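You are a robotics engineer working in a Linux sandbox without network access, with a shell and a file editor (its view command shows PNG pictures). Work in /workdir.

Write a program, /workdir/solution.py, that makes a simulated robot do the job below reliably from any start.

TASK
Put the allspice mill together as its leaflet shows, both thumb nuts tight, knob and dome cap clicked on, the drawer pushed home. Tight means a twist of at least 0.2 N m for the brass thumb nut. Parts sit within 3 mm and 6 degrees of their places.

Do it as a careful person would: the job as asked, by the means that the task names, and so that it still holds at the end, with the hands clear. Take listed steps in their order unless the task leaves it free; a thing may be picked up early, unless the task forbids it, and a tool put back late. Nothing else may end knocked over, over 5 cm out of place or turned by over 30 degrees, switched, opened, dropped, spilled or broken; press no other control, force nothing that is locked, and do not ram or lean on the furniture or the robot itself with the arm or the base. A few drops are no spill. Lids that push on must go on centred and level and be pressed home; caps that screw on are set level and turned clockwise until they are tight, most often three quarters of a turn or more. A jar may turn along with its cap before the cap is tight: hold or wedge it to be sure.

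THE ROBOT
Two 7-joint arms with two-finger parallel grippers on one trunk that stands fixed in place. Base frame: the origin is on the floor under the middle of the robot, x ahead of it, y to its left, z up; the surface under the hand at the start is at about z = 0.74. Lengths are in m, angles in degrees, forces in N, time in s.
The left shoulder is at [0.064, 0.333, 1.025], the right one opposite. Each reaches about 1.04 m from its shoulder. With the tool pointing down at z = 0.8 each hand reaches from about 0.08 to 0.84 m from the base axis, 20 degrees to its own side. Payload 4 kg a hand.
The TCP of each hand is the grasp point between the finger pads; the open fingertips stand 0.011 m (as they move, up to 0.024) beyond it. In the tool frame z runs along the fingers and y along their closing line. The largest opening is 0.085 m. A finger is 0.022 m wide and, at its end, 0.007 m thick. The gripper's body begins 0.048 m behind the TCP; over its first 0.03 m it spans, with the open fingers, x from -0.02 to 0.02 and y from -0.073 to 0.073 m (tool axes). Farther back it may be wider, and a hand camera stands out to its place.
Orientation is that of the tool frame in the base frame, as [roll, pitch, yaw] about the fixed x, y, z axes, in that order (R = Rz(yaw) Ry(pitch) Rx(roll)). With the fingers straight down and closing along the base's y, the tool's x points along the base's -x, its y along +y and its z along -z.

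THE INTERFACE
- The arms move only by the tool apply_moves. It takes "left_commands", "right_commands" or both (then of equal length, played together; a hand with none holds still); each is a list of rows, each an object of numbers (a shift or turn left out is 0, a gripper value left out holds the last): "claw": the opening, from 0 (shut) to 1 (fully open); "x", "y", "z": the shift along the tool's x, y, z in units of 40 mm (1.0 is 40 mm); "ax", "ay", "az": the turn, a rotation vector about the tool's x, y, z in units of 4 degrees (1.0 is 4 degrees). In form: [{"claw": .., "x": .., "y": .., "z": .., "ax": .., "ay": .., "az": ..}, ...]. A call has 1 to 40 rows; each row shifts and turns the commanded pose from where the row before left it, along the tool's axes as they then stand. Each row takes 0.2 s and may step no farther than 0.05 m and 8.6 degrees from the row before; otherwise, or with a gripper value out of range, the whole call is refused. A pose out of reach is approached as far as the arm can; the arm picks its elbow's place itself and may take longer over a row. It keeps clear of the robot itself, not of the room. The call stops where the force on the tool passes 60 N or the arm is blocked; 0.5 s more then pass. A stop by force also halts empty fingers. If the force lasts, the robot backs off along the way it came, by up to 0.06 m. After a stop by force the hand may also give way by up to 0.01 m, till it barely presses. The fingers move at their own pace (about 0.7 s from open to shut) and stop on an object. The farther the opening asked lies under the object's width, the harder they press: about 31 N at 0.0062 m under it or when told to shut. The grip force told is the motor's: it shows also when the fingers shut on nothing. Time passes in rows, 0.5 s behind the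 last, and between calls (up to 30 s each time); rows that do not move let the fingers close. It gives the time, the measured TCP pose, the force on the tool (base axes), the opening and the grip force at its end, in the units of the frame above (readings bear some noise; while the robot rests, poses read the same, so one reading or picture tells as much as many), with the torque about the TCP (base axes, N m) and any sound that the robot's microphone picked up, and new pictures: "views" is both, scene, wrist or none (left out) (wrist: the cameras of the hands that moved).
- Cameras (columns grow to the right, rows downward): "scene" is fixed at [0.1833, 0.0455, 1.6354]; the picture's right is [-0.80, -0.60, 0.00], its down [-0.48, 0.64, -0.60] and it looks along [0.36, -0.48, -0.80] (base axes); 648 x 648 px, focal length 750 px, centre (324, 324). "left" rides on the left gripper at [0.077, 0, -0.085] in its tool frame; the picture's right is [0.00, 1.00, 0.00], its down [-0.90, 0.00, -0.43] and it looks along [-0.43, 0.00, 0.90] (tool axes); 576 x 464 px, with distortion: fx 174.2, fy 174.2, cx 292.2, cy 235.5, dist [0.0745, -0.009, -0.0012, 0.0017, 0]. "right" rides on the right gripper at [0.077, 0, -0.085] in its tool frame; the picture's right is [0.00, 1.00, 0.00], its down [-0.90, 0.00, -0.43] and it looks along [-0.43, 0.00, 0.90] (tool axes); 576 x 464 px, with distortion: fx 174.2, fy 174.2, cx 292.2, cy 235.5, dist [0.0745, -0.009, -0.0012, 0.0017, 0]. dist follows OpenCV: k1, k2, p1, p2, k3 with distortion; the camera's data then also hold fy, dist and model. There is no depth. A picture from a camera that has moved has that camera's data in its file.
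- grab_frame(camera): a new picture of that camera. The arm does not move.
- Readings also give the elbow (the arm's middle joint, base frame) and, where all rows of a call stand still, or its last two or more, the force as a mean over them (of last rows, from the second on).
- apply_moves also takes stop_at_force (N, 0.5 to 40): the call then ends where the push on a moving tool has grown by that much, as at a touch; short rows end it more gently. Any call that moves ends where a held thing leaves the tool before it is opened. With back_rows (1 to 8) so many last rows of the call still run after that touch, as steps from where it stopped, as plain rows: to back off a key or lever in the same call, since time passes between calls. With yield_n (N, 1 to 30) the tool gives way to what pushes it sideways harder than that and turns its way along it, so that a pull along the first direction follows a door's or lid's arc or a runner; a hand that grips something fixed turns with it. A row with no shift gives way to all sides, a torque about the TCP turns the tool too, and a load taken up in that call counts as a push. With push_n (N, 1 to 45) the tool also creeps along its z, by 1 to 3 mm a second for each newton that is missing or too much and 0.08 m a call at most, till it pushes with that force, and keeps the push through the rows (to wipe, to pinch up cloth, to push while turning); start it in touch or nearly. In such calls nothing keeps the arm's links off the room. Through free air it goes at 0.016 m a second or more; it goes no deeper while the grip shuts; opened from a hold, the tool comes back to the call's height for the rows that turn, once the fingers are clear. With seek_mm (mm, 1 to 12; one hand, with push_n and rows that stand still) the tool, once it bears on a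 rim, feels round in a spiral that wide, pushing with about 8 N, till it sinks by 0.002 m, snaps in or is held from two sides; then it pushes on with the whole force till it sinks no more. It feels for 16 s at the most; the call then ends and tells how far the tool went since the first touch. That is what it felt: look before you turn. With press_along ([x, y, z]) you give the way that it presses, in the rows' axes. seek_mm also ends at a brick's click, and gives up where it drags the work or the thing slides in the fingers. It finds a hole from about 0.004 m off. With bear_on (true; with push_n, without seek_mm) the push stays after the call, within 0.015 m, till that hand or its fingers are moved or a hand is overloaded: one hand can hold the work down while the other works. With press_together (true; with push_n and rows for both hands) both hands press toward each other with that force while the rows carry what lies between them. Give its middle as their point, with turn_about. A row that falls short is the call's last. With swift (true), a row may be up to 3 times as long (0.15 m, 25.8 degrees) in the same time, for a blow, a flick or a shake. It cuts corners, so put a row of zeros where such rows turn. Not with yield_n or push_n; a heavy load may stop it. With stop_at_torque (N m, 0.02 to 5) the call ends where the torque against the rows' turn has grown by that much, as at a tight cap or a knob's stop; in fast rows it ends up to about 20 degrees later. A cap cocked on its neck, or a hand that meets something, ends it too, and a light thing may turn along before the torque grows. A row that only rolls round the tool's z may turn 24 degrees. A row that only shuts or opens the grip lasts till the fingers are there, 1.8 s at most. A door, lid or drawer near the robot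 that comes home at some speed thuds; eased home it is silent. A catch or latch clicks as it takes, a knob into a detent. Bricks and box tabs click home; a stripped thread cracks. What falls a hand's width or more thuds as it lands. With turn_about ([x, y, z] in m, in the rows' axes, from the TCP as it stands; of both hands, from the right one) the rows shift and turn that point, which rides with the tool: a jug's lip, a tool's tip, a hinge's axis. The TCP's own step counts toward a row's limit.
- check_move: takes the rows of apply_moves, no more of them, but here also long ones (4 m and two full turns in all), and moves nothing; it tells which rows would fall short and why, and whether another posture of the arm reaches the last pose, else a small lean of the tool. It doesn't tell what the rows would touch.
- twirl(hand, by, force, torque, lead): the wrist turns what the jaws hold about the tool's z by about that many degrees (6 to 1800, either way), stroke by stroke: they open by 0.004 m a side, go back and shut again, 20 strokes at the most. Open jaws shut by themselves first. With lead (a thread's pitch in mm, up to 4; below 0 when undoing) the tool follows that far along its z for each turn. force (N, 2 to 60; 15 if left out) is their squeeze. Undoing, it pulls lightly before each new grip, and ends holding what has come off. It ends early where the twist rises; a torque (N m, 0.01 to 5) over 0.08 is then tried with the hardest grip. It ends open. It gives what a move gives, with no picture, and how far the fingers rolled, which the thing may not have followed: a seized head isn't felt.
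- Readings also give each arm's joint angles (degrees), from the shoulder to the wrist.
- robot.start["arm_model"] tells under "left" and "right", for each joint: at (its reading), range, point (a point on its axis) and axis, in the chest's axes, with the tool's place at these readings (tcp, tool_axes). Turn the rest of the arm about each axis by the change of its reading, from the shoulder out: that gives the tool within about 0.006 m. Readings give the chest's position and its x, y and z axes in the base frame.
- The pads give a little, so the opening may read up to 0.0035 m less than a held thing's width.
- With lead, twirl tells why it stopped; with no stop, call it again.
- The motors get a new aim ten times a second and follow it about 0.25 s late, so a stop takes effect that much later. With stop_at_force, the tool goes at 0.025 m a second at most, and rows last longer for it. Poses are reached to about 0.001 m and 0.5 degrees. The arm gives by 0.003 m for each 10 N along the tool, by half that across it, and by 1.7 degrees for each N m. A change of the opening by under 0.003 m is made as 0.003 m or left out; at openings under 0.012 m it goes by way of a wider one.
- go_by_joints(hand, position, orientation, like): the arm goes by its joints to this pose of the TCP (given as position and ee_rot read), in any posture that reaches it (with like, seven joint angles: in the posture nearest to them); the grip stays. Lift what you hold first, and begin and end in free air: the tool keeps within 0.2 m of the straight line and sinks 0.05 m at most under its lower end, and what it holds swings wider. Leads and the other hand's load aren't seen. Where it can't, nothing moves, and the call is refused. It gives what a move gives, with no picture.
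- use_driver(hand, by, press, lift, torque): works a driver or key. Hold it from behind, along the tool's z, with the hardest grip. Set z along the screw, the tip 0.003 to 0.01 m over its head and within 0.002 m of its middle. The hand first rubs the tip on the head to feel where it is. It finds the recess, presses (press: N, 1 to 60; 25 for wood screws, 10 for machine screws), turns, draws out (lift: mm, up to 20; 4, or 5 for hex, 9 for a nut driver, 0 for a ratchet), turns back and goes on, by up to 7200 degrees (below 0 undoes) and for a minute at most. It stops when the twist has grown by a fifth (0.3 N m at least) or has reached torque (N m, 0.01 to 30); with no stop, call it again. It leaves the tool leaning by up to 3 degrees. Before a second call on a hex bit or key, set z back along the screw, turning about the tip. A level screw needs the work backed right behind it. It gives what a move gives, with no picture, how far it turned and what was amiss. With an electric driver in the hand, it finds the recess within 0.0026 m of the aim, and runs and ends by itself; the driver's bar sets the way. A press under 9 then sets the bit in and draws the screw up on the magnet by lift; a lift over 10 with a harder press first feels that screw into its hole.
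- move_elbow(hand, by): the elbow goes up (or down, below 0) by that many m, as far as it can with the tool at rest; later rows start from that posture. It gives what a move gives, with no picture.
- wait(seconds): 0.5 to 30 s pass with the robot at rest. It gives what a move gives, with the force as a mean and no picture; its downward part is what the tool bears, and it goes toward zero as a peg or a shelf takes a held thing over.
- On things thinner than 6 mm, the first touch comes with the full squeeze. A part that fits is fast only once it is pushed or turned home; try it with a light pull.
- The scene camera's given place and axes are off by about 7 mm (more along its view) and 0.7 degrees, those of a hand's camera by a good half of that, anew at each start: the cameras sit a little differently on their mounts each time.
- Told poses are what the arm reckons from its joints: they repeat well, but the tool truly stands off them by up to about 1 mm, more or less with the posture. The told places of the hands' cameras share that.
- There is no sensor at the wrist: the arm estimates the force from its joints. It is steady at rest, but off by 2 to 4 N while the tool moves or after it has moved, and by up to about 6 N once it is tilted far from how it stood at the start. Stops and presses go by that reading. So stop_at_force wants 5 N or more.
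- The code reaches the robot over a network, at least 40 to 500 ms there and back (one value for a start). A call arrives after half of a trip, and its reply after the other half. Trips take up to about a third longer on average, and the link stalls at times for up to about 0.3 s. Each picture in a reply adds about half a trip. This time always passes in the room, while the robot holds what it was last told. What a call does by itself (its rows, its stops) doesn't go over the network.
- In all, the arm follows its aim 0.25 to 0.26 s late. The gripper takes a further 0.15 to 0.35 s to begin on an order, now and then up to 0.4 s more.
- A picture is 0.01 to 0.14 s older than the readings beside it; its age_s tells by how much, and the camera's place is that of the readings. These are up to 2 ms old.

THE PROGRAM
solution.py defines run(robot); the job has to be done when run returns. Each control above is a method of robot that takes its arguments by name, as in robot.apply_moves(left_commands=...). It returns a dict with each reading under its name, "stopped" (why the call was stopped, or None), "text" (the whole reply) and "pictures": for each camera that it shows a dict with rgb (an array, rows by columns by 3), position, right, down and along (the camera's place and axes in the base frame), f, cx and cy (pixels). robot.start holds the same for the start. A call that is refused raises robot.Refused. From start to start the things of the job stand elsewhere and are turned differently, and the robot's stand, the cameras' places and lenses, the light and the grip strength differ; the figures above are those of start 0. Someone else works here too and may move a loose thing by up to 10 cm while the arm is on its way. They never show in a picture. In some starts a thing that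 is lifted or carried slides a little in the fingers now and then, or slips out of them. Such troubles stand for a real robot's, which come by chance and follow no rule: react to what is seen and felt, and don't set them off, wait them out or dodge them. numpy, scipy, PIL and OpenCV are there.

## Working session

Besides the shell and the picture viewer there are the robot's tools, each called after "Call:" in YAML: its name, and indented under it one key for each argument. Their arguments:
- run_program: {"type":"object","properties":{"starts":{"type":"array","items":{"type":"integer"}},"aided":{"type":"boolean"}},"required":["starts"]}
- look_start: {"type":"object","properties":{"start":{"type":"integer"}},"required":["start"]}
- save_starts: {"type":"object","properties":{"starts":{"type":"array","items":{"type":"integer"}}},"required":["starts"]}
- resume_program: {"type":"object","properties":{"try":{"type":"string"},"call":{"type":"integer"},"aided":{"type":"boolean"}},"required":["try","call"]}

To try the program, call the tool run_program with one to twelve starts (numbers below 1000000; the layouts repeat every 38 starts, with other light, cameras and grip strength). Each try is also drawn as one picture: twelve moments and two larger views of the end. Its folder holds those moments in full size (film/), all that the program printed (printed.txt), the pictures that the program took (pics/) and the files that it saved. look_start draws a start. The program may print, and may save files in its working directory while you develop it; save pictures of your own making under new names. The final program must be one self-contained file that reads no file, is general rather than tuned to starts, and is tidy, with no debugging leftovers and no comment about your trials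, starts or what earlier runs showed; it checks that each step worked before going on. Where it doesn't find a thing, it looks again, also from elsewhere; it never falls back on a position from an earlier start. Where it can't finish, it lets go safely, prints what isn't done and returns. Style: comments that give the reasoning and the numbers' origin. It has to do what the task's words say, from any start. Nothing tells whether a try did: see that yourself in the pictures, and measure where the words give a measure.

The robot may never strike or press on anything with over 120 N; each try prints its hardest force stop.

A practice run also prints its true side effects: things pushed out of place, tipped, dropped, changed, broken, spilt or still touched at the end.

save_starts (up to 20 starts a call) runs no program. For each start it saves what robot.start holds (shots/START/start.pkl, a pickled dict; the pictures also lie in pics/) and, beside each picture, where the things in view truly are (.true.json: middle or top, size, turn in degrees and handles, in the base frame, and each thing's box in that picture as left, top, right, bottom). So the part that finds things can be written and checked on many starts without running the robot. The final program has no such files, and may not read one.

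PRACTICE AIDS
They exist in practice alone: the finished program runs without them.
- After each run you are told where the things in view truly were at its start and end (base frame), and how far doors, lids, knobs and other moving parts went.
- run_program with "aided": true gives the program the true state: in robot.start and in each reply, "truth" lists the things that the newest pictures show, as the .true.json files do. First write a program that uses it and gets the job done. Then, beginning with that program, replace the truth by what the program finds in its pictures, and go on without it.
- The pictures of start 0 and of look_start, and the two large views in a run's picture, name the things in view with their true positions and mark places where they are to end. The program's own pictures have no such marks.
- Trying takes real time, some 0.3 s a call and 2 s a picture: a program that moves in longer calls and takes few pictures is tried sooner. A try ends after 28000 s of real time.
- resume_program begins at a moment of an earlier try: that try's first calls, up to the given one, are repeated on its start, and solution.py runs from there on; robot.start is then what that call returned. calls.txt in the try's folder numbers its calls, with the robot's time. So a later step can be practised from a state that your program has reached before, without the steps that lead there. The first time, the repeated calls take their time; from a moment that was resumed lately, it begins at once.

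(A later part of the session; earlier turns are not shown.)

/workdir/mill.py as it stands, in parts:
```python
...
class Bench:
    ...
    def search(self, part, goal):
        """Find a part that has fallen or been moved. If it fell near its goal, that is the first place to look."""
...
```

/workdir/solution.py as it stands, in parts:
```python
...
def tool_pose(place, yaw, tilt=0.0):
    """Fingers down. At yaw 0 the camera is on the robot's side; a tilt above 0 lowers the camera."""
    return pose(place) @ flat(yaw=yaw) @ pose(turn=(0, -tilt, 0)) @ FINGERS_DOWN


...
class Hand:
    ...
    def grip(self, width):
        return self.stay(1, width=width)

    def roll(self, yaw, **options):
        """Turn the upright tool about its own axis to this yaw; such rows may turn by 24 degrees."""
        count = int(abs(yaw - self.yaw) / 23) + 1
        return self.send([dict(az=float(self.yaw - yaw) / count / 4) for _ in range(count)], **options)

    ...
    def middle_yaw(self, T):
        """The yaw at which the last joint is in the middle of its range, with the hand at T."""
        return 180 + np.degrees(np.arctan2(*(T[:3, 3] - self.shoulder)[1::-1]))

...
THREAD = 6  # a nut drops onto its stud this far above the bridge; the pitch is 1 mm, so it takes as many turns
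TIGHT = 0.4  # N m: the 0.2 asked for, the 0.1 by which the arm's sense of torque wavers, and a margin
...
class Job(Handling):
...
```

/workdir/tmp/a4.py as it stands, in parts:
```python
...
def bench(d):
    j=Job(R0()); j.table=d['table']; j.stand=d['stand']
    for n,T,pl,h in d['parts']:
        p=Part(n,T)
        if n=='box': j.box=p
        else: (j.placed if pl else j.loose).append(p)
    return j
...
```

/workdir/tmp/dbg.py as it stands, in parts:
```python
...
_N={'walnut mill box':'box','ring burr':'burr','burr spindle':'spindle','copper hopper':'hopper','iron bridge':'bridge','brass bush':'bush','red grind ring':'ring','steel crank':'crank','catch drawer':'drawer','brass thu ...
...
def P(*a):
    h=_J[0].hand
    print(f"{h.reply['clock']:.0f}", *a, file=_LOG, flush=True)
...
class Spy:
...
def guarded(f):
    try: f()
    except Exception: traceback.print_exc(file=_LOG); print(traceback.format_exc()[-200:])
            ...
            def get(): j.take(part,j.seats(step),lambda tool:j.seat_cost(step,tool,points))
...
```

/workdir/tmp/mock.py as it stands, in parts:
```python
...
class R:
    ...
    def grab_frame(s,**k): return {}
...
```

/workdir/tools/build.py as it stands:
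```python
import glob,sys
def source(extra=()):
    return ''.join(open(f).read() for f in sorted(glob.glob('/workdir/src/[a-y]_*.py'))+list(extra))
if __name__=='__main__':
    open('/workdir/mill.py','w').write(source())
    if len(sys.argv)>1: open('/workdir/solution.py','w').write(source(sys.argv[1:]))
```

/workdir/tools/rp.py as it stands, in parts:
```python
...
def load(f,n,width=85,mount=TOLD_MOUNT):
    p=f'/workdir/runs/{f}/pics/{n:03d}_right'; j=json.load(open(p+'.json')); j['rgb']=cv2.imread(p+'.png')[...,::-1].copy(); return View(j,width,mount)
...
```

View /workdir/tmp/m.png

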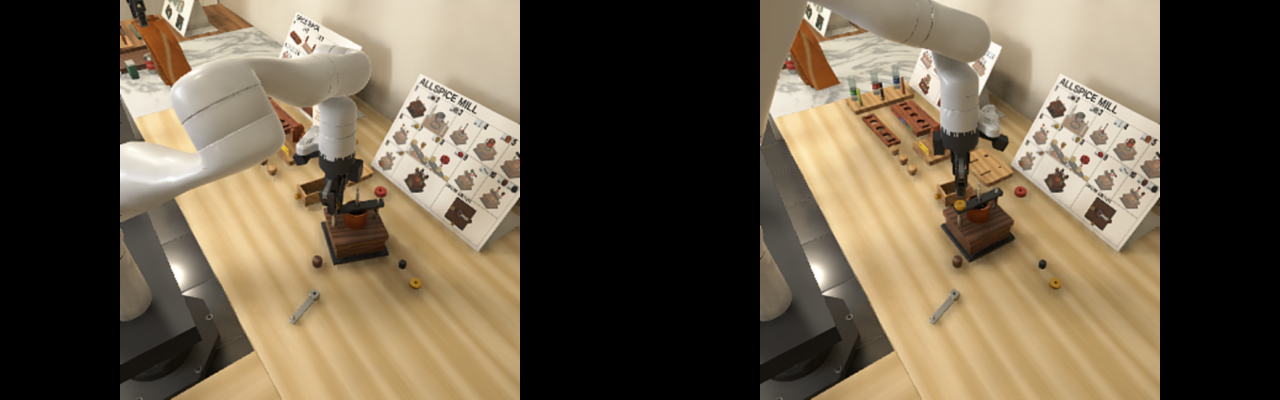

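```bash
cd /workdir; grep -l "go_by_joints\|can't be changed" runs/*/log.txt runs/*/calls.txt | head -20; grep -h -B3 -A1 "go_by_joints" runs/02[4-9]*/log.txt runs/03*/log.txt | cut -c1-260 | head -40; python3 - <<'EOF'
import pickle
s=pickle.load(open('/workdir/shots/8/start.pkl','rb')); print(s['arm_model']['right'])
EOF
```

```text
runs/025_start4/log.txt
runs/025_start5/log.txt
runs/026_start4/log.txt
runs/026_start45/log.txt
runs/026_start5/log.txt
runs/026_start67/log.txt
runs/028_start20/log.txt
runs/028_start21/log.txt
runs/028_start23/log.txt
runs/028_start24/log.txt
runs/028_start27/log.txt
runs/028_start28/log.txt
runs/028_start32/log.txt
runs/028_start33/log.txt
runs/028_start34/log.txt
runs/028_start35/log.txt
runs/028_start36/log.txt
runs/028_start37/log.txt
runs/029_start28/log.txt
runs/025_start4/calls.txt
    #1 2.5 apply_moves n=0  {} -> [ 278.1 -365.6 1109.3] [180.0, -0.1, 180.0] F [-0.7, -0.8, 0.1] T [0.12, -0.14, -0.04] w 0.0853 0.1 J [ -83  -22  -45  105  -15   91 -140] 
    #2 6.8 apply_moves n=17 claw=85 {'views': 'wrist'} -> [419.8 -89.9 989.4] [180.0, -0.2, -89.9] F [-0.41, -0.64, -0.14] T [0.09, -0.04, -0.05] w 0.0853 0.1 J [-109  -31 -118   92  -28   75  -94] 
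    #3 8.4 apply_moves n=2  {} -> [ 419.6  -90.  1069.5] [-179.8, -0.2, -89.9] F [-3.8, -0.5, -1.6] T [0.04, -0.59, -0.05] w 0.0853 0.1 J [-109  -27 -116   81  -24   87  -98] 
    #4 14.6 go_by_joints n=0  {'hand': 'right', 'position': [0.48, np.float64(-0.33089999999999997), 1.07], 'orientation': [180, 0, 0], 'like': [0, 17, 0, 85, 0, 78, 0]} -> [ 479.8 -331.1 1070.1] [180.0, 0.1, 0.1] F [-1.3, 2.0, 1.0] T [-0.37, -0.07, -0.04] w 0
    #5 19.0 apply_moves n=17 claw=85 {'views': 'wrist'} -> [420.5 -89.3 989.6] [180.0, -0.1, -89.9] F [-0.66, -0.96, 2.56] T [0.13, -0.08, -0.11] w 0.0853 0.1 J [  37   20    5   93   -2   67 -122] 
--
    #30 97.6 apply_moves n=17  {} -> [ 470.9 -578.4  829.6] [179.8, -55.1, -62.1] F [1.92, -0.66, 1.02] T [0.14, 0.27, -0.31] w 0.0853 0.1 J [ 11  47  21 136 -50 -43 -13] 
    #31 102.3 apply_moves n=16 claw=85 {'views': 'wrist'} -> [ 462.  -611.3  875.5] [-179.9, 0.2, -132.1] F [0.57, 0.29, -0.39] T [-0.11, 0.08, -0.01] w 0.0853 0.0 J [ -46   36  -18   92 -167  -54   72] 
    #32 103.9 apply_moves n=5  {} -> [ 462.6 -611.9 1069.3] [-180.0, 0.2, -132.2] F [0.3, 0.0, -1.2] T [-0.03, 0.09, -0.05] w 0.0853 0.1 J [ -54   28  -33   69 -165  -87   71] 
    #33 113.8 go_by_joints n=0  {'hand': 'right', 'position': [0.48, np.float64(-0.3347), np.float64(1.0696353613048457)], 'orientation': [180, 0, 0], 'like': [0, 17, 0, 85, 0, 78, 0]} -> [ 479.8 -334.8 1069.3] [-179.9, -0.3, 0.1] F [0.3, 0.2, -0.3] T [0.06, 0
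    #34 118.9 apply_moves n=22 claw=85 {'views': 'wrist'} -> [ 460.2 -610.8  875.9] [179.8, -0.3, -132.3] F [1.3, 0.57, 0.23] T [-0.05, 0.37, -0.07] w 0.0853 0.0 J [-16  36  30  93 -20  56 -80] 
--
    #1 2.5 apply_moves n=0  {} -> [ 278.1 -365.6 1109.3] [180.0, -0.1, 180.0] F [-0.7, -0.8, 0.1] T [0.12, -0.14, -0.04] w 0.0853 0.1 J [ -83  -22  -45  105  -15   91 -140] 
    #2 6.8 apply_moves n=17 claw=85 {'views': 'wrist'} -> [419.9 -90.4 989. ] [179.9, -0.1, -89.9] F [-0.24, -0.72, 0.14] T [0.07, -0.01, -0.04] w 0.0853 0.1 J [-109  -31 -117   92  -28   75  -94] 
    #3 8.4 apply_moves n=2  {} -> [ 419.4  -90.6 1070.8] [-179.9, 0.0, -90.0] F [-3.7, -0.7, -1.7] T [0.04, -0.54, -0.07] w 0.0853 0.1 J [-109  -26 -116   81  -24   87  -98] 
    #4 14.6 go_by_joints n=0  {'hand': 'right', 'position': [0.48, -0.33089999999999997, 1.07], 'orientation': [180, 0, 0], 'like': [0, 17, 0, 85, 0, 78, 0]} -> [ 480.5 -330.9 1069.8] [180.0, 0.0, 0.1] F [-1.3, 1.9, 0.9] T [-0.35, -0.07, -0.04] w 0.0853 0.0 J 
    #5 19.0 apply_moves n=17 claw=85 {'views': 'wrist'} -> [419.9 -89.9 990.7] [180.0, -0.1, -90.1] F [-0.69, -0.72, 2.48] T [0.07, -0.05, -0.13] w 0.0853 0.1 J [  37   20    5   93   -2   68 -122] 
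--
    #129 347.1 apply_moves n=2  {'views': 'wrist'} -> [ 569.2 -576.9  817.7] [-179.7, -54.9, -25.4] F [1.0, -0.3, -2.2] T [0.16, 0.19, -0.08] w 0.0391 0.1 J [ -65   68  -57  131  157   65 -122] 
    #130 352.0 apply_moves n=20 claw=85 {'views': 'wrist'} -> [ 585.2 -561.8  838.7] [-180.0, 0.4, 74.8] F [1.4, -0.01, 0.39] T [0.02, 0.24, -0.03] w 0.0849 0.0 J [-11  48  24  76 160 -60 -68] 
    #131 353.6 apply_moves n=5  {} -> [ 584.2 -561.6 1070.3] [179.9, 0.4, 74.8] F [1.1, -0.9, -0.3] T [0.16, 0.26, -0.01] w 0.0849 0.2 J [-10  40  36  49 158 -96 -70] 
    #132 364.4 go_by_joints n=0  {'hand': 'right', 'position': [0.48, -0.33490000000000003, 1.06954997252552], 'orientation': [180, 0, 0], 'like': [0, 17, 0, 85, 0, 78, 0]} -> [ 480.3 -335.  1069.1] [179.8, 0.1, 0.2] F [0.6, -1.2, -0.9] T [0.27, 0.11, 0.0] w 0
    #133 367.8 apply_moves n=14 claw=85 {'views': 'wrist'} -> [ 583.8 -562.   838.5] [179.8, -0.3, 74.4] F [0.14, -0.37, -0.58] T [0.07, 0.16, -0.19] w 0.0849 0.0 J [-30  47 -12  75  10  58  92] 
--
    #145 488.8 apply_moves n=2  {'views': 'wrist'} -> [ 405.2 -348.9  825.1] [180.0, 34.7, -2.3] F [1.6, 1.0, -0.4] T [-0.07, 0.4, 0.0] w 0.0648 0.0 J [ -29   58  -48   89 -151  -85  150] 
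    #146 493.2 apply_moves n=19 claw=85 {'views': 'wrist'} -> [ 403.6 -368.2  850.6] [179.8, -0.1, -102.2] F [0.33, 0.51, -0.79] T [-0.09, 0.23, -0.05] w 0.0853 0.1 J [ -32   27  -34  120 -156  -40   60] 
    #147 494.9 apply_moves n=5  {} -> [ 403.4 -368.3 1069.9] [180.0, -0.1, -102.2] F [0.5, 0.1, -0.4] T [0.13, 0.23, -0.12] w 0.0853 0.0 J [ -43    8  -42   96 -174  -78   78] 
    #148 505.4 go_by_joints n=0  {'hand': 'right', 'position': [0.48, -0.3347, 1.0698337084806608], 'orientation': [180, 0, 0], 'like': [0, 17, 0, 85, 0, 78, 0]} -> [ 480.  -334.8 1070. ] [-179.9, -0.2, 0.1] F [1.2, 0.6, 0.1] T [0.04, 0.36, -0.12] w 0.0853 0.1
    #149 509.6 apply_moves n=18 claw=85 {'views': 'wrist'} -> [ 402.2 -368.1  850.6] [179.9, -0.4, -102.4] F [0.92, 1.6, 0.4] T [-0.19, 0.28, -0.07] w 0.0853 0.1 J [  7  23  17 122 -10  37 -85] 
--
    #1 2.8 apply_moves n=0  {} -> [ 264.7 -375.6 1081.8] [-180.0, 0.0, 180.0] F [-0.4, 0.0, 0.0] T [0.02, 0.0, -0.1] w 0.0852 0.1 J [ -83  -23  -43  111  -15   87 -137] 
    #2 6.9 apply_moves n=17 claw=85 {'views': 'wrist'} -> [420.3 -89.4 989. ] [179.9, 0.1, -90.0] F [-0.11, 2.75, -1.14] T [-0.38, 0.06, 0.08] w 0.0852 0.1 J [-110  -30 -118   92  -28   75  -94] 
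    #3 7.9 apply_moves n=2  {} -> [ 419.4  -89.3 1070. ] [-180.0, 0.2, -90.0] F [0.3, 0.8, -0.5] T [-0.12, 0.21, -0.13] w 0.0852 0.0 J [-109  -26 -116   81  -24   87  -98] 
    #4 13.8 go_by_joints n=0  {'hand': 'right', 'position': [0.48, -0.33080000000000004, 1.07], 'orientation': [180, 0, 0], 'like': [0, 17, 0, 85, 0, 78, 0]} -> [ 480.1 -331.1 1070.1] [-179.8, -0.1, 0.1] F [-1.1, 1.5, -0.6] T [-0.17, 0.09, 0.19] w 0.0852 0.0 J
    #5 17.9 apply_moves n=17 claw=85 {'views': 'wrist'} -> [419.7 -89.6 989.3] [-180.0, -0.2, -90.2] F [-0.05, 1.68, -0.79] T [-0.25, 0.2, 0.17] w 0.0852 0.2 J [  38   20    5   93   -2   67 -122] 
--
    #120 388.5 apply_moves n=2  {'views': 'wrist'} -> [ 455.6 -412.5  819.2] [-179.7, -54.5, 50.2] F [-2.5, -0.2, -3.3] T [0.08, -0.64, -0.23] w 0.0385 0.1 J [-49  48   1 123 106 -58 -12] 
    #121 391.9 apply_moves n=14 claw=85 {'views': 'wrist'} -> [ 462.5 -392.   807.8] [-180.0, -0.2, 90.7] F [-0.6, 0.1, 1.8] T [-0.01, 0.14, 0.12] w 0.0851 0.0 J [  9  35  25 113 156 -37 -58] 
    #122 393.8 apply_moves n=6  {} -> [ 461.9 -391.6 1070.1] [179.9, -0.2, 90.6] F [0.3, -0.9, -0.4] T [-0.12, 0.19, 0.07] w 0.0851 0.0 J [ 19  14  37  88 171 -81 -71] 
    #123 407.2 go_by_joints n=0  {'hand': 'right', 'position': [0.48, -0.33527556, 1.070216484417008], 'orientation': [180, 0, 0], 'like': [0, 17, 0, 85, 0, 78, 0]} -> [ 479.8 -334.9 1070.1] [-179.9, -0.1, 0.0] F [1.7, -0.2, 1.1] T [-0.17, 0.46, 0.07] w 0.0851
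{'at': [-16.45, 6.42, 22.14, 98.88, -2.57, 75.08, -140.87], 'range': [[-175.0, 175.0], [-126.0, 126.0], [-175.0, 175.0], [2.0, 145.0], [-175.0, 175.0], [-117.0, 117.0], [-175.0, 175.0]], 'point': [[0.06, -0.33, -0.1284], [0.0585, -0.3352, 0.0], [0.0792, -0.3479, 0.2091], [0.1058, -0.3496, 0.4178], [0.2661, -0.4717, 0.3643], [0.3457, -0.5362, 0.3372], [0.3461, -0.5361, 0.1697]], 'axis': [[0.0, 0.0, 1.0], [0.2832, 0.9591, 0.0], [-0.1073, 0.0317, -0.9937], [0.6215, 0.7823, -0.0422], [-0.7502, 0.6097, 0.2558], [0.631, 0.7758, 0.0011], [-0.002, 0.0002, 1.0]], 'slides': [False, False, False, False, False, False, False], 'tcp': [0.3464, -0.5361, 0.0277], 'tool_axes': [[-1.0, -0.0001, -0.002], [-0.0001, 1.0, -0.0002], [0.002, -0.0002, -1.0]]}
```

```bash
cd /workdir; python3 - <<'EOF'
import re,glob,numpy as np
# extremes of the joints in screwing strokes and elsewhere, over the debug logs
for f in sorted(glob.glob('runs/02[4-9]*/log.txt')):
    rows=[];allr=[]
    for l in open(f):
        m=re.search(r'#(\d+) ([\d.]+) apply_moves n=(\d+).*-> \[(.*?)\].*J \[(.*?)\](.*)',l)
        if not m: continue
        J=list(map(int,m[5].split())); p=list(map(float,m[4].split()))
        if len(J)<7: continue
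        allr.append(J)
        if 'stop_at_torque' in l or (m[3] in('12','11','13') and 'claw' not in l and '{}' in l and 884<p[2]<892): rows.append(J+[np.hypot(p[0]-64,p[1]+333),float(m[2]),'reach' in m[6]])
    if rows:
        r=np.array(rows); print(f[5:-8],len(r),'r %.0f-%.0f'%(r[:,7].min(),r[:,7].max()),r[:,:7].min(0).astype(int),r[:,:7].max(0).astype(int),'reach',int(r[:,9].sum()),'| all J2min',np.array(allr)[:,1].min())
EOF
```

```text
024_start5 1 r 663-663 [ -36   80 -102   59  -84 -100  126] [ -36   80 -102   59  -84 -100  126] reach 0 | all J2min 12
024_start64 43 r 579-596 [ -35   50  -69   63  -54   70 -107] [ 29  63  70  71  56  85 108] reach 0 | all J2min 7
024_start69 43 r 574-656 [ -67   46  -66   42  -54   67 -117] [-10  66  71  72  53  90 118] reach 0 | all J2min 5
024_start78 46 r 580-603 [ -32   45  -69   60  -56   68 -108] [ 30  62  70  71  56  87 110] reach 0 | all J2min 8
024_start8 44 r 508-515 [-51  52 -74  83 -54  73 -96] [33 58 76 88 56 80 99] reach 0 | all J2min 5
024_start86 40 r 570-585 [ -33   43  -67   66  -54   65 -105] [ 33  61  70  74  54  85 107] reach 0 | all J2min 4
026_start43 42 r 633-635 [ -25   52  -64   50  -56   74 -113] [ 25  65  68  55  54  89 115] reach 0 | all J2min 11
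026_start45 42 r 592-621 [ -36   48  -68   55  -53   69 -110] [ 22  63  67  67  56  85 111] reach 0 | all J2min 11
026_start47 43 r 622-629 [ -21   52  -64   53  -52   74 -111] [ 31  64  64  58  54  87 112] reach 0 | all J2min 5
026_start51 47 r 584-589 [ -34   46  -69   65  -55   67 -106] [ 31  62  71  70  56  86 108] reach 0 | all J2min 11
026_start56 46 r 490-566 [ -45   34  -75   71  -55   57 -103] [ 31  61  77  92  56  83 106] reach 0 | all J2min 11
026_start64 41 r 579-595 [ -34   47  -67   63  -53   68 -106] [ 29  61  69  71  54  85 108] reach 0 | all J2min 11
026_start67 42 r 623-633 [ -35   53  -64   51  -51   75 -112] [ 17  64  62  58  54  87 114] reach 0 | all J2min -30
026_start68 44 r 485-589 [ -50   34  -77   64  -57   56 -106] [ 29  62  78  93  58  86 106] reach 0 | all J2min 11
026_start69 45 r 570-654 [ -68   53  -67   43  -57   74 -117] [-10  66  74  73  54  90 119] reach 0 | all J2min 10
028_start20 1 r 459-459 [ 6 43 16 85 20 71 52] [ 6 43 16 85 20 71 52] reach 0 | all J2min 4
028_start21 1 r 469-469 [-2 42 24 90 20 63 62] [-2 42 24 90 20 63 62] reach 0 | all J2min 11
028_start24 2 r 481-481 [ -9  60   7  48  -6 108   0] [ -9  60   7  48  -6 108   0] reach 0 | all J2min 11
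028_start27 1 r 359-359 [  82   48   47  115   24   51 -127] [  82   48   47  115   24   51 -127] reach 0 | all J2min 8
028_start28 1 r 457-457 [  7  56 -17  59   2 100 -20] [  7  56 -17  59   2 100 -20] reach 0 | all J2min 11
028_start32 1 r 591-591 [-78  64 -47  77 -18  55 105] [-78  64 -47  77 -18  55 105] reach 0 | all J2min 11
028_start33 1 r 512-512 [ 62  59  78 142  38 -62 -70] [ 62  59  78 142  38 -62 -70] reach 0 | all J2min 11
028_start34 1 r 427-427 [ 20  49  20  73 -24  95 -11] [ 20  49  20  73 -24  95 -11] reach 0 | all J2min 12
028_start35 1 r 390-390 [29 44 -6 82 18 87 19] [29 44 -6 82 18 87 19] reach 0 | all J2min 9
028_start36 1 r 429-429 [-44  36  24 138  80 -66 -13] [-44  36  24 138  80 -66 -13] reach 0 | all J2min 11
029_start22 39 r 571-575 [ -31   46  -66   69  -55   67 -104] [ 37  60  71  73  53  84 106] reach 0 | all J2min 11
029_start28 43 r 589-602 [ -32   53  -68   61  -54   77 -109] [ 29  63  70  68  56  85 110] reach 0 | all J2min 11
029_start32 47 r 652-665 [ -21   52  -58   40  -54   66 -119] [ 20  66  64  56  50  91 120] reach 0 | all J2min 11
029_start37 40 r 638-648 [ -23   54  -62   46  -51   76 -116] [ 21  66  62  52  54  88 117] reach 0 | all J2min 11
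```

```bash
cd /workdir; cp solution.py tmp/sol_034.py; cat tmp/dbg.py > tmp/dbg_182.py; cat >> tmp/dbg_182.py <<'EOF'
def run(robot):
    b=pickle.load(open('/workdir/runs/029_start22/bench.pkl','rb')); spy=Spy(robot); spy.start={**b['start'],**robot.start}; spy.n=153
    j=_J[0]=Job(spy); hand=j.hand; tool=hand.T; P('at',tool[:3,3],hand.yaw,hand.joints)
    def tr(): 
        spy.grab_frame(camera='right'); P([(t['name'][-8:],(np.array(t['centre'])*1000).round().tolist(),t['yaw'],t['tilt']) for t in _TRUTH.values() if _N.get(t['name'])in('box','nut')])
    def go():
        middle, stops, turned = hand.middle_yaw(tool), 0, 6*270
        while stops < 3 and turned < 360 * (THREAD + 1.5):
            if hand.yaw < middle - 60:
                hand.roll(middle + 135)
            hand.go(tool_pose(tool[:3, 3], hand.yaw))
            hand.grip(16)
            start, gripped = hand.yaw, abs(hand.width - 26) < 3
            if gripped:
                hand.roll(middle - 135, stop_at_torque=TIGHT)
                turned += start - hand.yaw
                stops = stops + 1 if hand.stopped else 0
            hand.grip(34); tr()
            if not gripped:
                break
    guarded(go)
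EOF
python3 tools/build.py tmp/dbg_182.py
```

```text
(no output)
```

Call:
resume_program:
  try: "034_start182"
  call: 153
  aided: true

```text
start 182: the program ran to its end; ended at 536 s after 30 calls; force stops 0; side effects: none; picture: runs/035_start182/film.png
truly, at the start (base frame, m): walnut mill box middle [0.623, -0.423, 0.806], turned 159.0 degrees; ring burr middle [0.728, -0.584, 0.75], turned -138.0 degrees; burr spindle middle [0.765, -0.234, 0.804], turned -89.0 degrees; copper hopper middle [0.46, -0.309, 0.763], turned 94.0 degrees; iron bridge middle [0.709, -0.199, 0.767], turned -89.0 degrees; brass bush middle [0.84, -0.11, 0.75], turned -162.0 degrees; red grind ring middle [0.753, -0.35, 0.747], turned -169.0 degrees; steel crank middle [0.377, -0.549, 0.749], turned -160.0 degrees; catch drawer middle [0.579, -0.256, 0.76], turned -97.0 degrees; brass thumb nut middle [0.62, -0.637, 0.747], turned -13.0 degrees; brass thumb nut middle [0.505, -0.559, 0.747], turned -136.0 degrees; black dome cap middle [0.633, -0.579, 0.749], turned -70.0 degrees; walnut crank knob middle [0.463, -0.467, 0.754], turned 105.0 degrees; cork stopper middle [0.532, -0.037, 0.752], turned -90.0 degrees; cork stopper middle [0.532, 0.025, 0.752], turned -90.0 degrees; cork stopper middle [0.532, -0.099, 0.752], turned -90.0 degrees
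truly, at the end (base frame, m): walnut mill box middle [0.587, -0.441, 0.806], turned 152.0 degrees; ring burr middle [0.587, -0.441, 0.818], turned -27.0 degrees; burr spindle middle [0.587, -0.441, 0.856], turned -102.0 degrees; copper hopper middle [0.588, -0.441, 0.831], turned 125.0 degrees; iron bridge middle [0.587, -0.442, 0.858], turned -27.0 degrees; brass bush middle [0.84, -0.11, 0.75], turned -162.0 degrees; red grind ring middle [0.753, -0.35, 0.747], turned -169.0 degrees; steel crank middle [0.377, -0.549, 0.749], turned -160.0 degrees; catch drawer middle [0.579, -0.256, 0.76], turned -97.0 degrees; brass thumb nut middle [0.62, -0.637, 0.747], turned -13.0 degrees; brass thumb nut middle [0.541, -0.417, 0.869], turned -101.0 degrees; black dome cap middle [0.633, -0.579, 0.749], turned -70.0 degrees; walnut crank knob middle [0.463, -0.467, 0.754], turned 105.0 degrees; spindle stand middle [0.736, -0.199, 0.751], turned -89.0 degrees; cork stopper middle [0.532, -0.099, 0.752], turned -90.0 degrees; mill leaflet middle [0.91, -0.439, 0.873], turned -89.0 degrees
```

```bash
cd /workdir; sed -e 's/apply_moves//' runs/035_start182/log.txt | cut -c1-330
```

```text
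458 at [ 535.6 -430.6  888.8] 33.39965093450405 [28.1, 52.8, 76.2, 93.5, -52.4, 77.1, -90.4]
    #154 462.1  n=12  {} -> [ 535.8 -431.4  889.1] [179.9, 0.0, 123.8] F [0.2, 0.8, 0.8] T [-0.08, -0.01, 0.16] w 0.0349 0.1 J [-49  55 -73  90  54  76  92] 
    #155 463.2  n=1  {} -> [ 535.6 -430.9  888.6] [-179.9, 0.0, 123.6] F [0.5, 0.6, 0.9] T [-0.02, 0.01, 0.16] w 0.0349 0.1 J [-49  55 -73  90  54  76  92] 
    #156 465.7  n=1 claw=16 {} -> [ 535.2 -430.6  888.8] [-179.9, 0.0, 123.6] F [1.16, 0.27, 1.33] T [0.05, -0.09, 0.14] w 0.0256 18.7 J [-49  55 -73  90  54  76  92] 
    #157 470.3  n=12  {'stop_at_torque': 0.4} -> [ 535.2 -430.4  886.6] [179.9, 0.0, -146.2] F [2.6, 0.5, 0.5] T [0.22, 0.16, 0.19] w 0.0256 18.1 J [ 28  53  76  94 -52  76 -90] 
    #158 471.8  n=1 claw=34 {} -> [ 534.9 -431.2  888.9] [-179.9, -0.4, -146.3] F [1.58, 0.22, -2.21] T [0.13, 0.18, 0.24] w 0.0349 0.2 J [ 28  53  76  94 -52  77 -90] 
    #159 None grab_frame n=0  {'camera': 'right'} -> [0] None F None T None w None None J [0] taken
472 [('mill box', [583.0, -449.0, 806.0], 160.0, 0), ('humb nut', [620.0, -637.0, 747.0], -13.0, 0), ('humb nut', [534.0, -430.0, 869.0], 117.0, 0)]
    #160 477.1  n=12  {} -> [ 534.9 -431.3  889.2] [180.0, 0.1, 124.0] F [1.2, 0.9, 0.8] T [-0.02, 0.26, 0.22] w 0.0349 0.0 J [-49  55 -73  91  54  76  92] 
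    #161 478.2  n=1  {} -> [ 535.1 -430.9  887.6] [-179.9, 0.1, 123.7] F [1.1, 0.1, 1.2] T [0.03, 0.2, 0.24] w 0.0349 0.1 J [-49  55 -73  91  54  76  92] 
    #162 480.0  n=1 claw=16 {} -> [ 535.3 -430.5  887.4] [-179.8, -0.5, 123.7] F [1.33, 0.64, 1.48] T [0.08, 0.13, 0.17] w 0.0256 18.7 J [-49  56 -73  90  54  76  92] 
    #163 485.8  n=12  {'stop_at_torque': 0.4} -> [ 536.5 -429.6  886.2] [179.9, -0.1, -145.7] F [3.4, 0.9, -1.3] T [-0.07, 0.12, 0.25] w 0.0259 19.3 J [ 28  53  76  94 -52  76 -90] 
    #164 487.3  n=1 claw=34 {} -> [ 535.1 -430.5  887.9] [179.9, 0.0, -145.9] F [1.91, 1.0, -2.97] T [0.09, 0.34, 0.06] w 0.0349 0.0 J [ 28  52  76  94 -52  76 -90] 
    #165 None grab_frame n=0  {'camera': 'right'} -> [0] None F None T None w None None J [0] taken
487 [('mill box', [583.0, -448.0, 806.0], 160.0, 0), ('humb nut', [620.0, -637.0, 747.0], -13.0, 0), ('humb nut', [534.0, -430.0, 869.0], -90.0, 0)]
    #166 492.7  n=12  {} -> [ 535.5 -430.8  887.9] [-179.8, -0.5, 123.7] F [-0.6, 0.2, -0.4] T [-0.05, -0.21, 0.18] w 0.0349 0.1 J [-49  57 -75  90  55  78  91] 
    #167 493.8  n=1  {} -> [ 535.4 -430.7  887.8] [-179.9, 0.0, 123.6] F [-0.1, 0.2, 0.3] T [-0.06, -0.15, 0.16] w 0.0349 0.0 J [-49  56 -75  90  56  77  91] 
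    #168 495.5  n=1 claw=16 {} -> [ 535.2 -430.6  887.8] [179.7, 0.4, 123.6] F [0.13, -0.03, 0.39] T [0.09, -0.12, 0.17] w 0.0259 19.4 J [-50  56 -75  91  56  76  90] 
    #169 502.0  n=12  {'stop_at_torque': 0.4} -> [ 534.9 -430.3  886.3] [-179.8, 0.0, -146.1] F [-0.3, 0.5, -0.6] T [-0.01, 0.14, 0.27] w 0.0256 18.6 J [ 29  53  77  94 -53  77 -89] 
    #170 503.5  n=1 claw=34 {} -> [ 535.8 -430.8  888.8] [-179.7, 0.1, -146.2] F [0.03, 0.18, -3.58] T [0.22, 0.06, 0.16] w 0.0349 0.0 J [ 29  53  77  94 -53  77 -89] 
    #171 None grab_frame n=0  {'camera': 'right'} -> [0] None F None T None w None None J [0] taken
504 [('mill box', [583.0, -448.0, 806.0], 159.0, 0), ('humb nut', [620.0, -637.0, 747.0], -13.0, 0), ('humb nut', [534.0, -430.0, 869.0], -92.0, 0)]
    #172 508.8  n=12  {} -> [ 535.4 -430.7  888.6] [179.8, 0.2, 123.9] F [0.7, -1.0, 0.0] T [0.1, 0.1, 0.26] w 0.0349 0.0 J [-49  53 -71  91  52  74  94] 
    #173 509.9  n=1  {} -> [ 535.3 -430.5  888.3] [180.0, 0.2, 123.6] F [0.7, -1.1, 0.3] T [0.12, 0.08, 0.21] w 0.0349 0.2 J [-48  53 -70  91  52  74  93] 
    #174 511.5  n=1 claw=16 {} -> [ 535.5 -430.4  888.3] [-179.9, -0.2, 123.7] F [0.93, -0.63, 0.59] T [0.02, 0.2, 0.26] w 0.0256 19.4 J [-48  54 -70  90  52  74  94] 
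    #175 516.7  n=12  {'stop_at_torque': 0.4} -> [ 532.6 -428.6  886.5] [179.9, -0.7, -146.3] F [-5.5, 1.3, 0.7] T [0.19, 0.33, 0.25] w 0.0256 18.0 J [ 28  52  75  94 -51  76 -91] 
    #176 519.1  n=1 claw=34 {} -> [ 532.7 -428.6  886.7] [179.9, -0.6, -146.5] F [0.68, -1.24, 0.22] T [0.26, 0.2, 0.04] w 0.0346 0.1 J [ 28  52  75  94 -51  76 -91] 
    #177 None grab_frame n=0  {'camera': 'right'} -> [0] None F None T None w None None J [0] taken
519 [('mill box', [583.0, -446.0, 806.0], 157.0, 0), ('humb nut', [620.0, -637.0, 747.0], -13.0, 0), ('humb nut', [535.0, -426.0, 869.0], -95.0, 0)]
    #178 524.5  n=12  {} -> [ 535.3 -431.1  888.5] [-179.8, 0.2, 123.9] F [0.2, 0.0, 1.3] T [0.05, -0.04, 0.09] w 0.0346 0.1 J [-49  57 -76  91  56  78  91] 
    #179 525.6  n=1  {} -> [ 535.9 -429.9  888.6] [179.9, 0.0, 123.7] F [-0.1, 0.2, 1.0] T [-0.03, -0.05, 0.1] w 0.0346 0.0 J [-50  57 -76  91  56  78  90] 
    #180 527.2  n=1 claw=16 {} -> [ 537.5 -428.9  889. ] [179.8, -0.1, 123.8] F [1.82, 0.65, 0.86] T [0.19, -0.26, 0.23] w 0.0256 18.8 J [-49  57 -76  90  56  78  91] 
    #181 532.4  n=12  {'stop_at_torque': 0.4} -> [ 532.4 -427.3  889. ] [179.3, -0.4, -146.5] F [-9.2, 4.0, -0.4] T [0.06, 0.0, 0.24] w 0.0245 17.0 J [ 28  53  76  94 -52  78 -90] 
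    #182 534.9  n=1 claw=34 {} -> [ 530.  -427.1  887.4] [179.1, -0.6, -147.1] F [-2.32, -0.28, -1.44] T [0.04, -0.14, 0.14] w 0.0346 0.0 J [ 28  53  76  94 -52  78 -91] 
    #183 None grab_frame n=0  {'camera': 'right'} -> [0] None F None T None w None None J [0] taken
535 [('mill box', [587.0, -441.0, 806.0], 152.0, 0), ('humb nut', [620.0, -637.0, 747.0], -13.0, 0), ('humb nut', [541.0, -417.0, 869.0], -101.0, 0)]
```

```bash
cd /workdir; python3 - <<'EOF'
import re,glob,numpy as np
for f in sorted(glob.glob('runs/02[469]*/log.txt')):
    prev=None; seq=[]; out=[]
    for l in open(f):
        m=re.search(r'#(\d+) ([\d.]+) apply_moves n=(\d+)(.*)-> \[(.*?)\] \[(.*?)\] F \[(.*?)\] T \[(.*?)\] w ([\d.]+) ([\d.]+) J \[(.*?)\](.*)',l)
        if m:
            yaw=float(m[6].split(',')[2]); F=np.array(eval(m[7])); g=float(m[10])
            if 'stop_at_torque' in l:
                d=(prev-yaw)%360; d=d-360*(d>340); seq.append((d,'torque grew' in l,np.hypot(*F[:2]),g))
            prev=yaw
        if 'nut before' in l: seq=[]; y0=float(re.search(r'yaw (\S+)',l)[1])
        if 'nut after' in l and seq:
            y1=float(re.search(r'yaw (\S+)',l)[1]); c=np.cumsum([s[0] for s in seq])
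            out.append(f"g{seq[-1][3]:.0f} over {((y0-y1+180)%360-180):.0f} "+' '.join(f"{a:.0f}{'S' if s[1] else ''}({s[2]:.0f})" for a,s in zip(c,seq) if a>1900 or s[1]))
    if out: print(f[5:-8].replace('_start','/'),' | '.join(out))
q=[float(m[1]) for f in glob.glob('runs/02[469]*/log.txt') for m in re.finditer(r'box q ([\d.-]+)',open(f).read())]
print(len(q),np.percentile(q,[0,0.5,1,2,5,10,25,50]),np.sort(q)[:20])
EOF
```

```text
024/64 g19 over 23 2160(3) 2181S(2) 2431(1) 2457S(2) 2700(3) | g19 over 25 2165(2) 2197S(1) 2435(1) 2705(0)
024/69 g30 over 29 2162(1) 2432(2) 2452S(1) 2482S(1) 2491S(2) | g31 over 29 2036(2) 2306(1) 2323S(2) 2329S(1) 2361S(1)
024/78 g23 over 24 2089(2) 2359(4) 2434S(1) 2463S(3) 2629(3) 2707S(2) | g24 over 25 429S(2) 2160(1) 2429(1) 2699(2) 2728S(1)
024/8 g42 over 36 2159(2) 2428(3) 2697(1) 2967(2) | g34 over 37 2160(1) 2429(2) 2698(3) 2968(4)
024/86 g28 over 28 2161(4) 2181S(1) 2212S(2) 2244S(2) | g31 over 28 2167(4) 2187S(1) 2237S(1) 2288S(2)
026/43 g36 over 31 1984(3) 2237S(1) 2284S(1) 2406S(0) | g34 over 33 2163(4) 2266S(2) 2433(2) 2509S(2) 2703(0)
026/45 g32 over 30 2162(1) 2177S(1) 2195S(0) 2217S(0) | g32 over 30 2127(1) 2180S(1) 2397(1) 2666(1) 2873S(2)
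026/47 g37 over 37 2160(2) 2183S(2) 2430(1) 2612S(0) 2616S(1) 2675S(1) | g37 over 35 2162(7) 2192S(2) 2201S(3) 2226S(2)
026/51 g30 over 28 2163(3) 2324S(1) 2432(0) 2444S(3) 2471S(1) 2501S(1) | g30 over 32 2164(4) 2197S(3) 2234S(1) 2435(1) 2449S(3) 2476S(2) 2509S(1)
026/56 g34 over 30 2159(2) 2429(1) 2441S(1) 2561S(1) 2700(3) 2715S(3) | g30 over 30 2017(6) 2195S(1) 2286(1) 2315S(1) 2556S(2) 2617S(1)
026/64 g18 over 24 2161(3) 2431(2) 2701(2) | g19 over 25 2163(2) 2433(1) 2495S(1) 2703(2)
026/67 g35 over 32 2085(1) 2355(3) 2624(1) 2672S(2) 2894(3) | g32 over 31 2162(2) 2197S(2) 2205S(2) 2232S(3)
026/68 g27 over 32 1971(4) 2241(2) 2267S(2) 2329S(2) 2510(4) 2780(5) | g25 over 30 1971(2) 2198S(5) 2468(1) 2491S(2) 2702S(1)
026/69 g29 over 28 2160(1) 2208S(3) 2431(5) 2456S(1) 2485S(1) 2576S(1) | g32 over 32 2036(0) 2305(1) 2575(1) 2596S(1) 2845(1)
029/22 g37 over 35 2160(2) 2185S(2) 2190S(0) 2193S(2) | g36 over 34 2164(3) 2186S(2) 2191S(2) 2222S(2)
029/28 g22 over 26 2161(3) 2430(3) 2457S(0) 2700(2) | g23 over 27 2162(1) 2431(0) 2676S(2) 2946(2)
029/32 g26 over 29 2080(2) 2179S(2) 2211S(1) 2350(2) 2620(4) 2639S(3) 2730S(1) | g26 over 29 2159(4) 2429(4) 2505S(1) 2699(1) 2969(1)
029/37 g35 over 37 2161(1) 2220S(2) 2224S(1) 2227S(1) | g34 over 30 2161(2) 2183S(0) 2210S(1) 2213S(1)
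583 [-0.4     0.2457  0.3802  0.52    0.571   0.62    0.67    0.73  ] [-0.4  -0.14  0.    0.27  0.29  0.29  0.4   0.47  0.48  0.5   0.5   0.52
  0.52  0.52  0.53  0.54  0.54  0.55  0.55  0.55]
```

```bash
cd /workdir; for f in runs/02[469]*/log.txt; do grep -v "^    #" $f | grep -B2 -A1 -E "box q (-|0\.[0-4])" | cut -c1-150 | sed "s|^|${f:5:11} |"; done | head -60; cat src/d_fit.py | sed -n 60,139p
```

```text
024_start69 845 spot drawer True merit 0.60 moved [ 0.44 -0.05] 0.0 tool yaw -5 tilt -0 
024_start69 859 hold drawer 1 kept [-0.1 -0.3  0.1] slid [-0.1 -0.5  0.2] gain -0.01 w 52.0 yaw 92 tilt -0 TRUE [-1.5 -0.6 -0.6] tilt 1 (thought 0)
024_start69 859 box q 0.29 [0. 0.] 0.00
024_start69 865 sink drawer True calls 3 off (box frame) [-0.1  1.6  1. ] F [-0.1 -1.4 -0.5]
024_start8/ 722 spot drawer True merit 0.74 moved [ 0.16 -0.11] 0.1 tool yaw 128 tilt -0 
024_start8/ 735 hold drawer 1 kept [ 0.  -0.2  0.1] slid [ 0.1 -0.4  0.2] gain 0.01 w 52.0 yaw 170 tilt -0 TRUE [-1.2  1.1  0.5] tilt 0 (thought 0)
024_start8/ 735 box q -0.40 [0. 0.] -0.00
024_start8/ 740 sink drawer True calls 3 off (box frame) [ 0.   1.7 -0.3] F [ 1.2 -2.7  0.8]
026_start47 785 spot drawer True merit 0.59 moved [ 0.03 -0.17] 0.2 tool yaw 249 tilt -20 
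026_start47 794 hold drawer 1 kept [-0.  -0.6  0. ] slid [ 0.1 -0.9  0. ] gain 0.01 w 51.8 yaw 181 tilt -20 TRUE [ 1.   0.4 -0.4] tilt 0 (thought 0)
026_start47 794 box q 0.47 [-0.3  -0.15] -0.00
026_start47 800 sink drawer True calls 3 off (box frame) [ 0.3  0.7 -0. ] F [ 1.5 -1.9  0.3]
026_start51 784 spot drawer True merit 0.66 moved [ 0.16 -0.07] -0.2 tool yaw 336 tilt -0 
026_start51 802 hold drawer 1 kept [-0.2  0.3 -0.1] slid [-0.4  0.5 -0.1] gain 0.03 w 52.0 yaw 0 tilt -0 TRUE [-1.4 -0.4  0.3] tilt 0 (thought 0)
026_start51 802 box q -0.14 [0. 0.] 0.00
026_start51 808 sink drawer True calls 3 off (box frame) [-0.   1.1  0.5] F [ 1.  -0.6 -1.7]
026_start56 793 spot drawer True merit 0.75 moved [-0.58  0.9 ] -0.0 tool yaw 214 tilt 0 
026_start56 805 hold drawer 1 kept [-0.3  0.   0.1] slid [-0.3  0.1  0.1] gain -0.02 w 52.0 yaw 212 tilt -0 TRUE [-1.8  0.8 -0.5] tilt 0 (thought 0)
026_start56 805 box q 0.00 [0. 0.] 0.00
026_start56 811 sink drawer True calls 3 off (box frame) [-0.5  1.1  0.4] F [ 0.9  0.2 -0.5]
026_start69 820 hold drawer 1 kept [ 0.1  0.7 -0.2] slid [-0.5  3.4  2. ] gain 0.23 w 52.0 yaw 90 tilt 0 TRUE [-1.5  0.2  3.2] tilt 2 (thought 0) SLID
026_start69 822 hold drawer 2 kept [-0.4  1.3 -0.4] slid [-0.6  3.5  2. ] gain 0.18 w 52.0 yaw 90 tilt 0 TRUE [-1.5  0.2  3.6] tilt 2 (thought 0) SLID
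026_start69 825 box q 0.27 [0. 0.] -0.00
026_start69 830 sink drawer True calls 3 off (box frame) [0.5 1.5 1.1] F [0.9 0.3 0.1]
029_start22 1101 spot drawer True merit 0.74 moved [-0.44 -0.06] 0.0 tool yaw 40 tilt 0 
029_start22 1114 hold drawer 1 kept [-0.1 -0.4  0.1] slid [-0.1 -0.5  0.1] gain -0.02 w 52.0 yaw 183 tilt 0 TRUE [-1.6 -0.4 -0.5] tilt 1 (thought 0)
029_start22 1114 box q 0.40 [0. 0.] 0.00
029_start22 1120 sink drawer True calls 3 off (box frame) [0.6 1.9 0.1] F [ 1.7  1.7 -0.7]
029_start28 259 plan spindle {} cost 2.2 pick [ 692. -181.  781.] [-77.   5.] put [ 642. -347.  869.] [179. -72.] cpu 0.2
029_start28 285 hold spindle 1 kept [ 0.4  0.  -0. ] slid [ 0.1 -8.4  7.8] gain -0.06 w 7.9 yaw 191 tilt -71 TRUE [ 1.2  0.5 -0.3] tilt 0 (thought 0)
029_start28 285 box q 0.29 [0. 0.] 0.00
029_start28 292 sink spindle True calls 4 off (box frame) [-0.7  0.3  0. ] F [-2.7 -0.8  3.1]
029_start35 330 spot hopper True merit 0.79 moved [ 0.08 -0.04] 0.0 tool yaw 240 tilt 0 
029_start35 341 hold hopper 1 kept [-0.4 -0.3  0.4] slid [-0.2 -0.9  0.4] gain -0.00 w 56.9 yaw 235 tilt -0 TRUE [ 0.1  0.1 -1.4] tilt 0 (thought 0)
029_start35 341 box q 0.48 [0.14 0.62] -0.06
029_start35 351 sink hopper True calls 4 off (box frame) [ 0.3  0.9 -0. ] F [ 0.5 -1.5  2.1]
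            best = scores.max(), np.r_[shifts[scores.argmax()], turn]
    return best


def fit(outlines, T, spread, search=(0,) * 6, frame=None):
    """The pose near T in which a thing's outlines match best, and how well they do.

    `spread` tells how far the thing is likely to be shifted along and turned about the axes of `frame` (its own,
    if none is given); 0 holds it fast. `search` tells how far each of the six is tried out first."""
    outlines = [o for o in outlines if len(o.points) >= 8]
    if not outlines:
        return T, 0.0
    frame, spread = T if frame is None else frame, np.array(spread, float)
    start = scan(outlines, T, frame, search, min(o.scale for o in outlines))[1]
    free = np.eye(6)[:, spread > 0]
    sights = [(o.view.rgb, 1.0, lambda x, o=o: o.draw(displaced(T, frame, free @ x))) for o in outlines]
    found = displaced(T, frame, free @ refine(sights, start @ free, spread @ free))
    return found, float(match(outlines, found)[0])


def fit_upright(outlines, T, reach, turn=0.0):
    """`fit` for a thing that stands at a known height, within `reach` of T and turned by up to `turn`."""
    return fit(outlines, T, (reach + 1, reach + 1, 0, 0, 0, 2 * turn), (reach, reach, 0, 0, 0, turn))


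def finger_edges():
    """Edges of the open pads and of the palm's notch, in the tool frame: the camera's own calibration target."""
    edges = []
    for s in (-1, 1):
        y = s * 42.55
        edges += [line((-10.57, y, -24), (-10.57, y, 6), 1.2), line((-7, y, 10.88), (7, y, 10.88), 1.0),
                  line((8.72, y + s, 10.88), (8.72, y + 6 * s, 10.88), 0.6),
                  line((11, y + 1.54 * s, -24), (11, y + 1.54 * s, 6), 1.5),
                  line((11, y + 2 * s, -26.28), (11, y + 7 * s, -26.28), 0.6),
                  line((9.84, 9 * s, -48.16), (9.84, 14.5 * s, -48.16), 0.4),
                  line((9.84, 1.5 * s, -49.89), (9.84, 6.5 * s, -48.55), 0.5)]
    return np.vstack(edges)


def mount_of(x):
    return TOLD_MOUNT @ pose(x[:3], x[3:6])


MOUNT_SPREAD = (3, 3, 6, 0.3, 0.3, 0.3)  # mm and degrees, from the stated tolerance of the camera's mount


def finger_sight(views):
    """The open fingers as a sight for `refine`, and the camera's offset that they give by themselves."""
    view, edges = views[0], finger_edges()
    # The fingers stand still while the room passes behind them, so the brighter values make a clean background.
    rgb = np.sort([v.rgb for v in views], axis=0)[3 * len(views) // 4]

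    def draw(x):
        back = inv(mount_of(x))
        return [view.pixels(apply(back, edges[:, :3] + along * edges[:, 3:])) for along in (0, 0.1)]

    field, x = edge_field(rgb), np.zeros(6)
    for blur, spans in ((2.0, [(10, 1), (10, 1), (22, 1.5)]), (0.7, [(2, 0.4), (2, 0.4), (3, 0.5)])):
        normals = with_normals(*draw(x))[1]
        points, shifts = apply(inv(mount_of(x)), edges[::2, :3]), grid(*spans)
        soft = cv2.GaussianBlur(field, None, blur)
        scores = np.concatenate([agreement(soft, view.pixels(points - part[:, None]), normals[::2])
                                 for part in np.array_split(shifts, 20)])
        x[:3] += shifts[scores.argmax()]
    sight = rgb, 3.0, draw
    return sight, refine([sight], x, MOUNT_SPREAD)


def calibrate(views, box_views, B):
    """The camera's mount and the box's pose, from the open fingers and from the box as seen from several sides."""
    fingers, x = finger_sight(views)
    x = np.r_[x, np.zeros(4)]

    def box_at(x):
        return B @ flat(*x[6:])

    sights = [(view.rgb, 0.3, lambda x, o=Outline(view, SHAPES['box'], B): o.draw(box_at(x), mount_of(x)))
              for view in box_views]
    x = refine([fingers, *sights], x, (*MOUNT_SPREAD, 5, 5, 1.5, 3), (3, 2, 1.5, 1.5, 1.25))
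    return mount_of(x), box_at(x)
```

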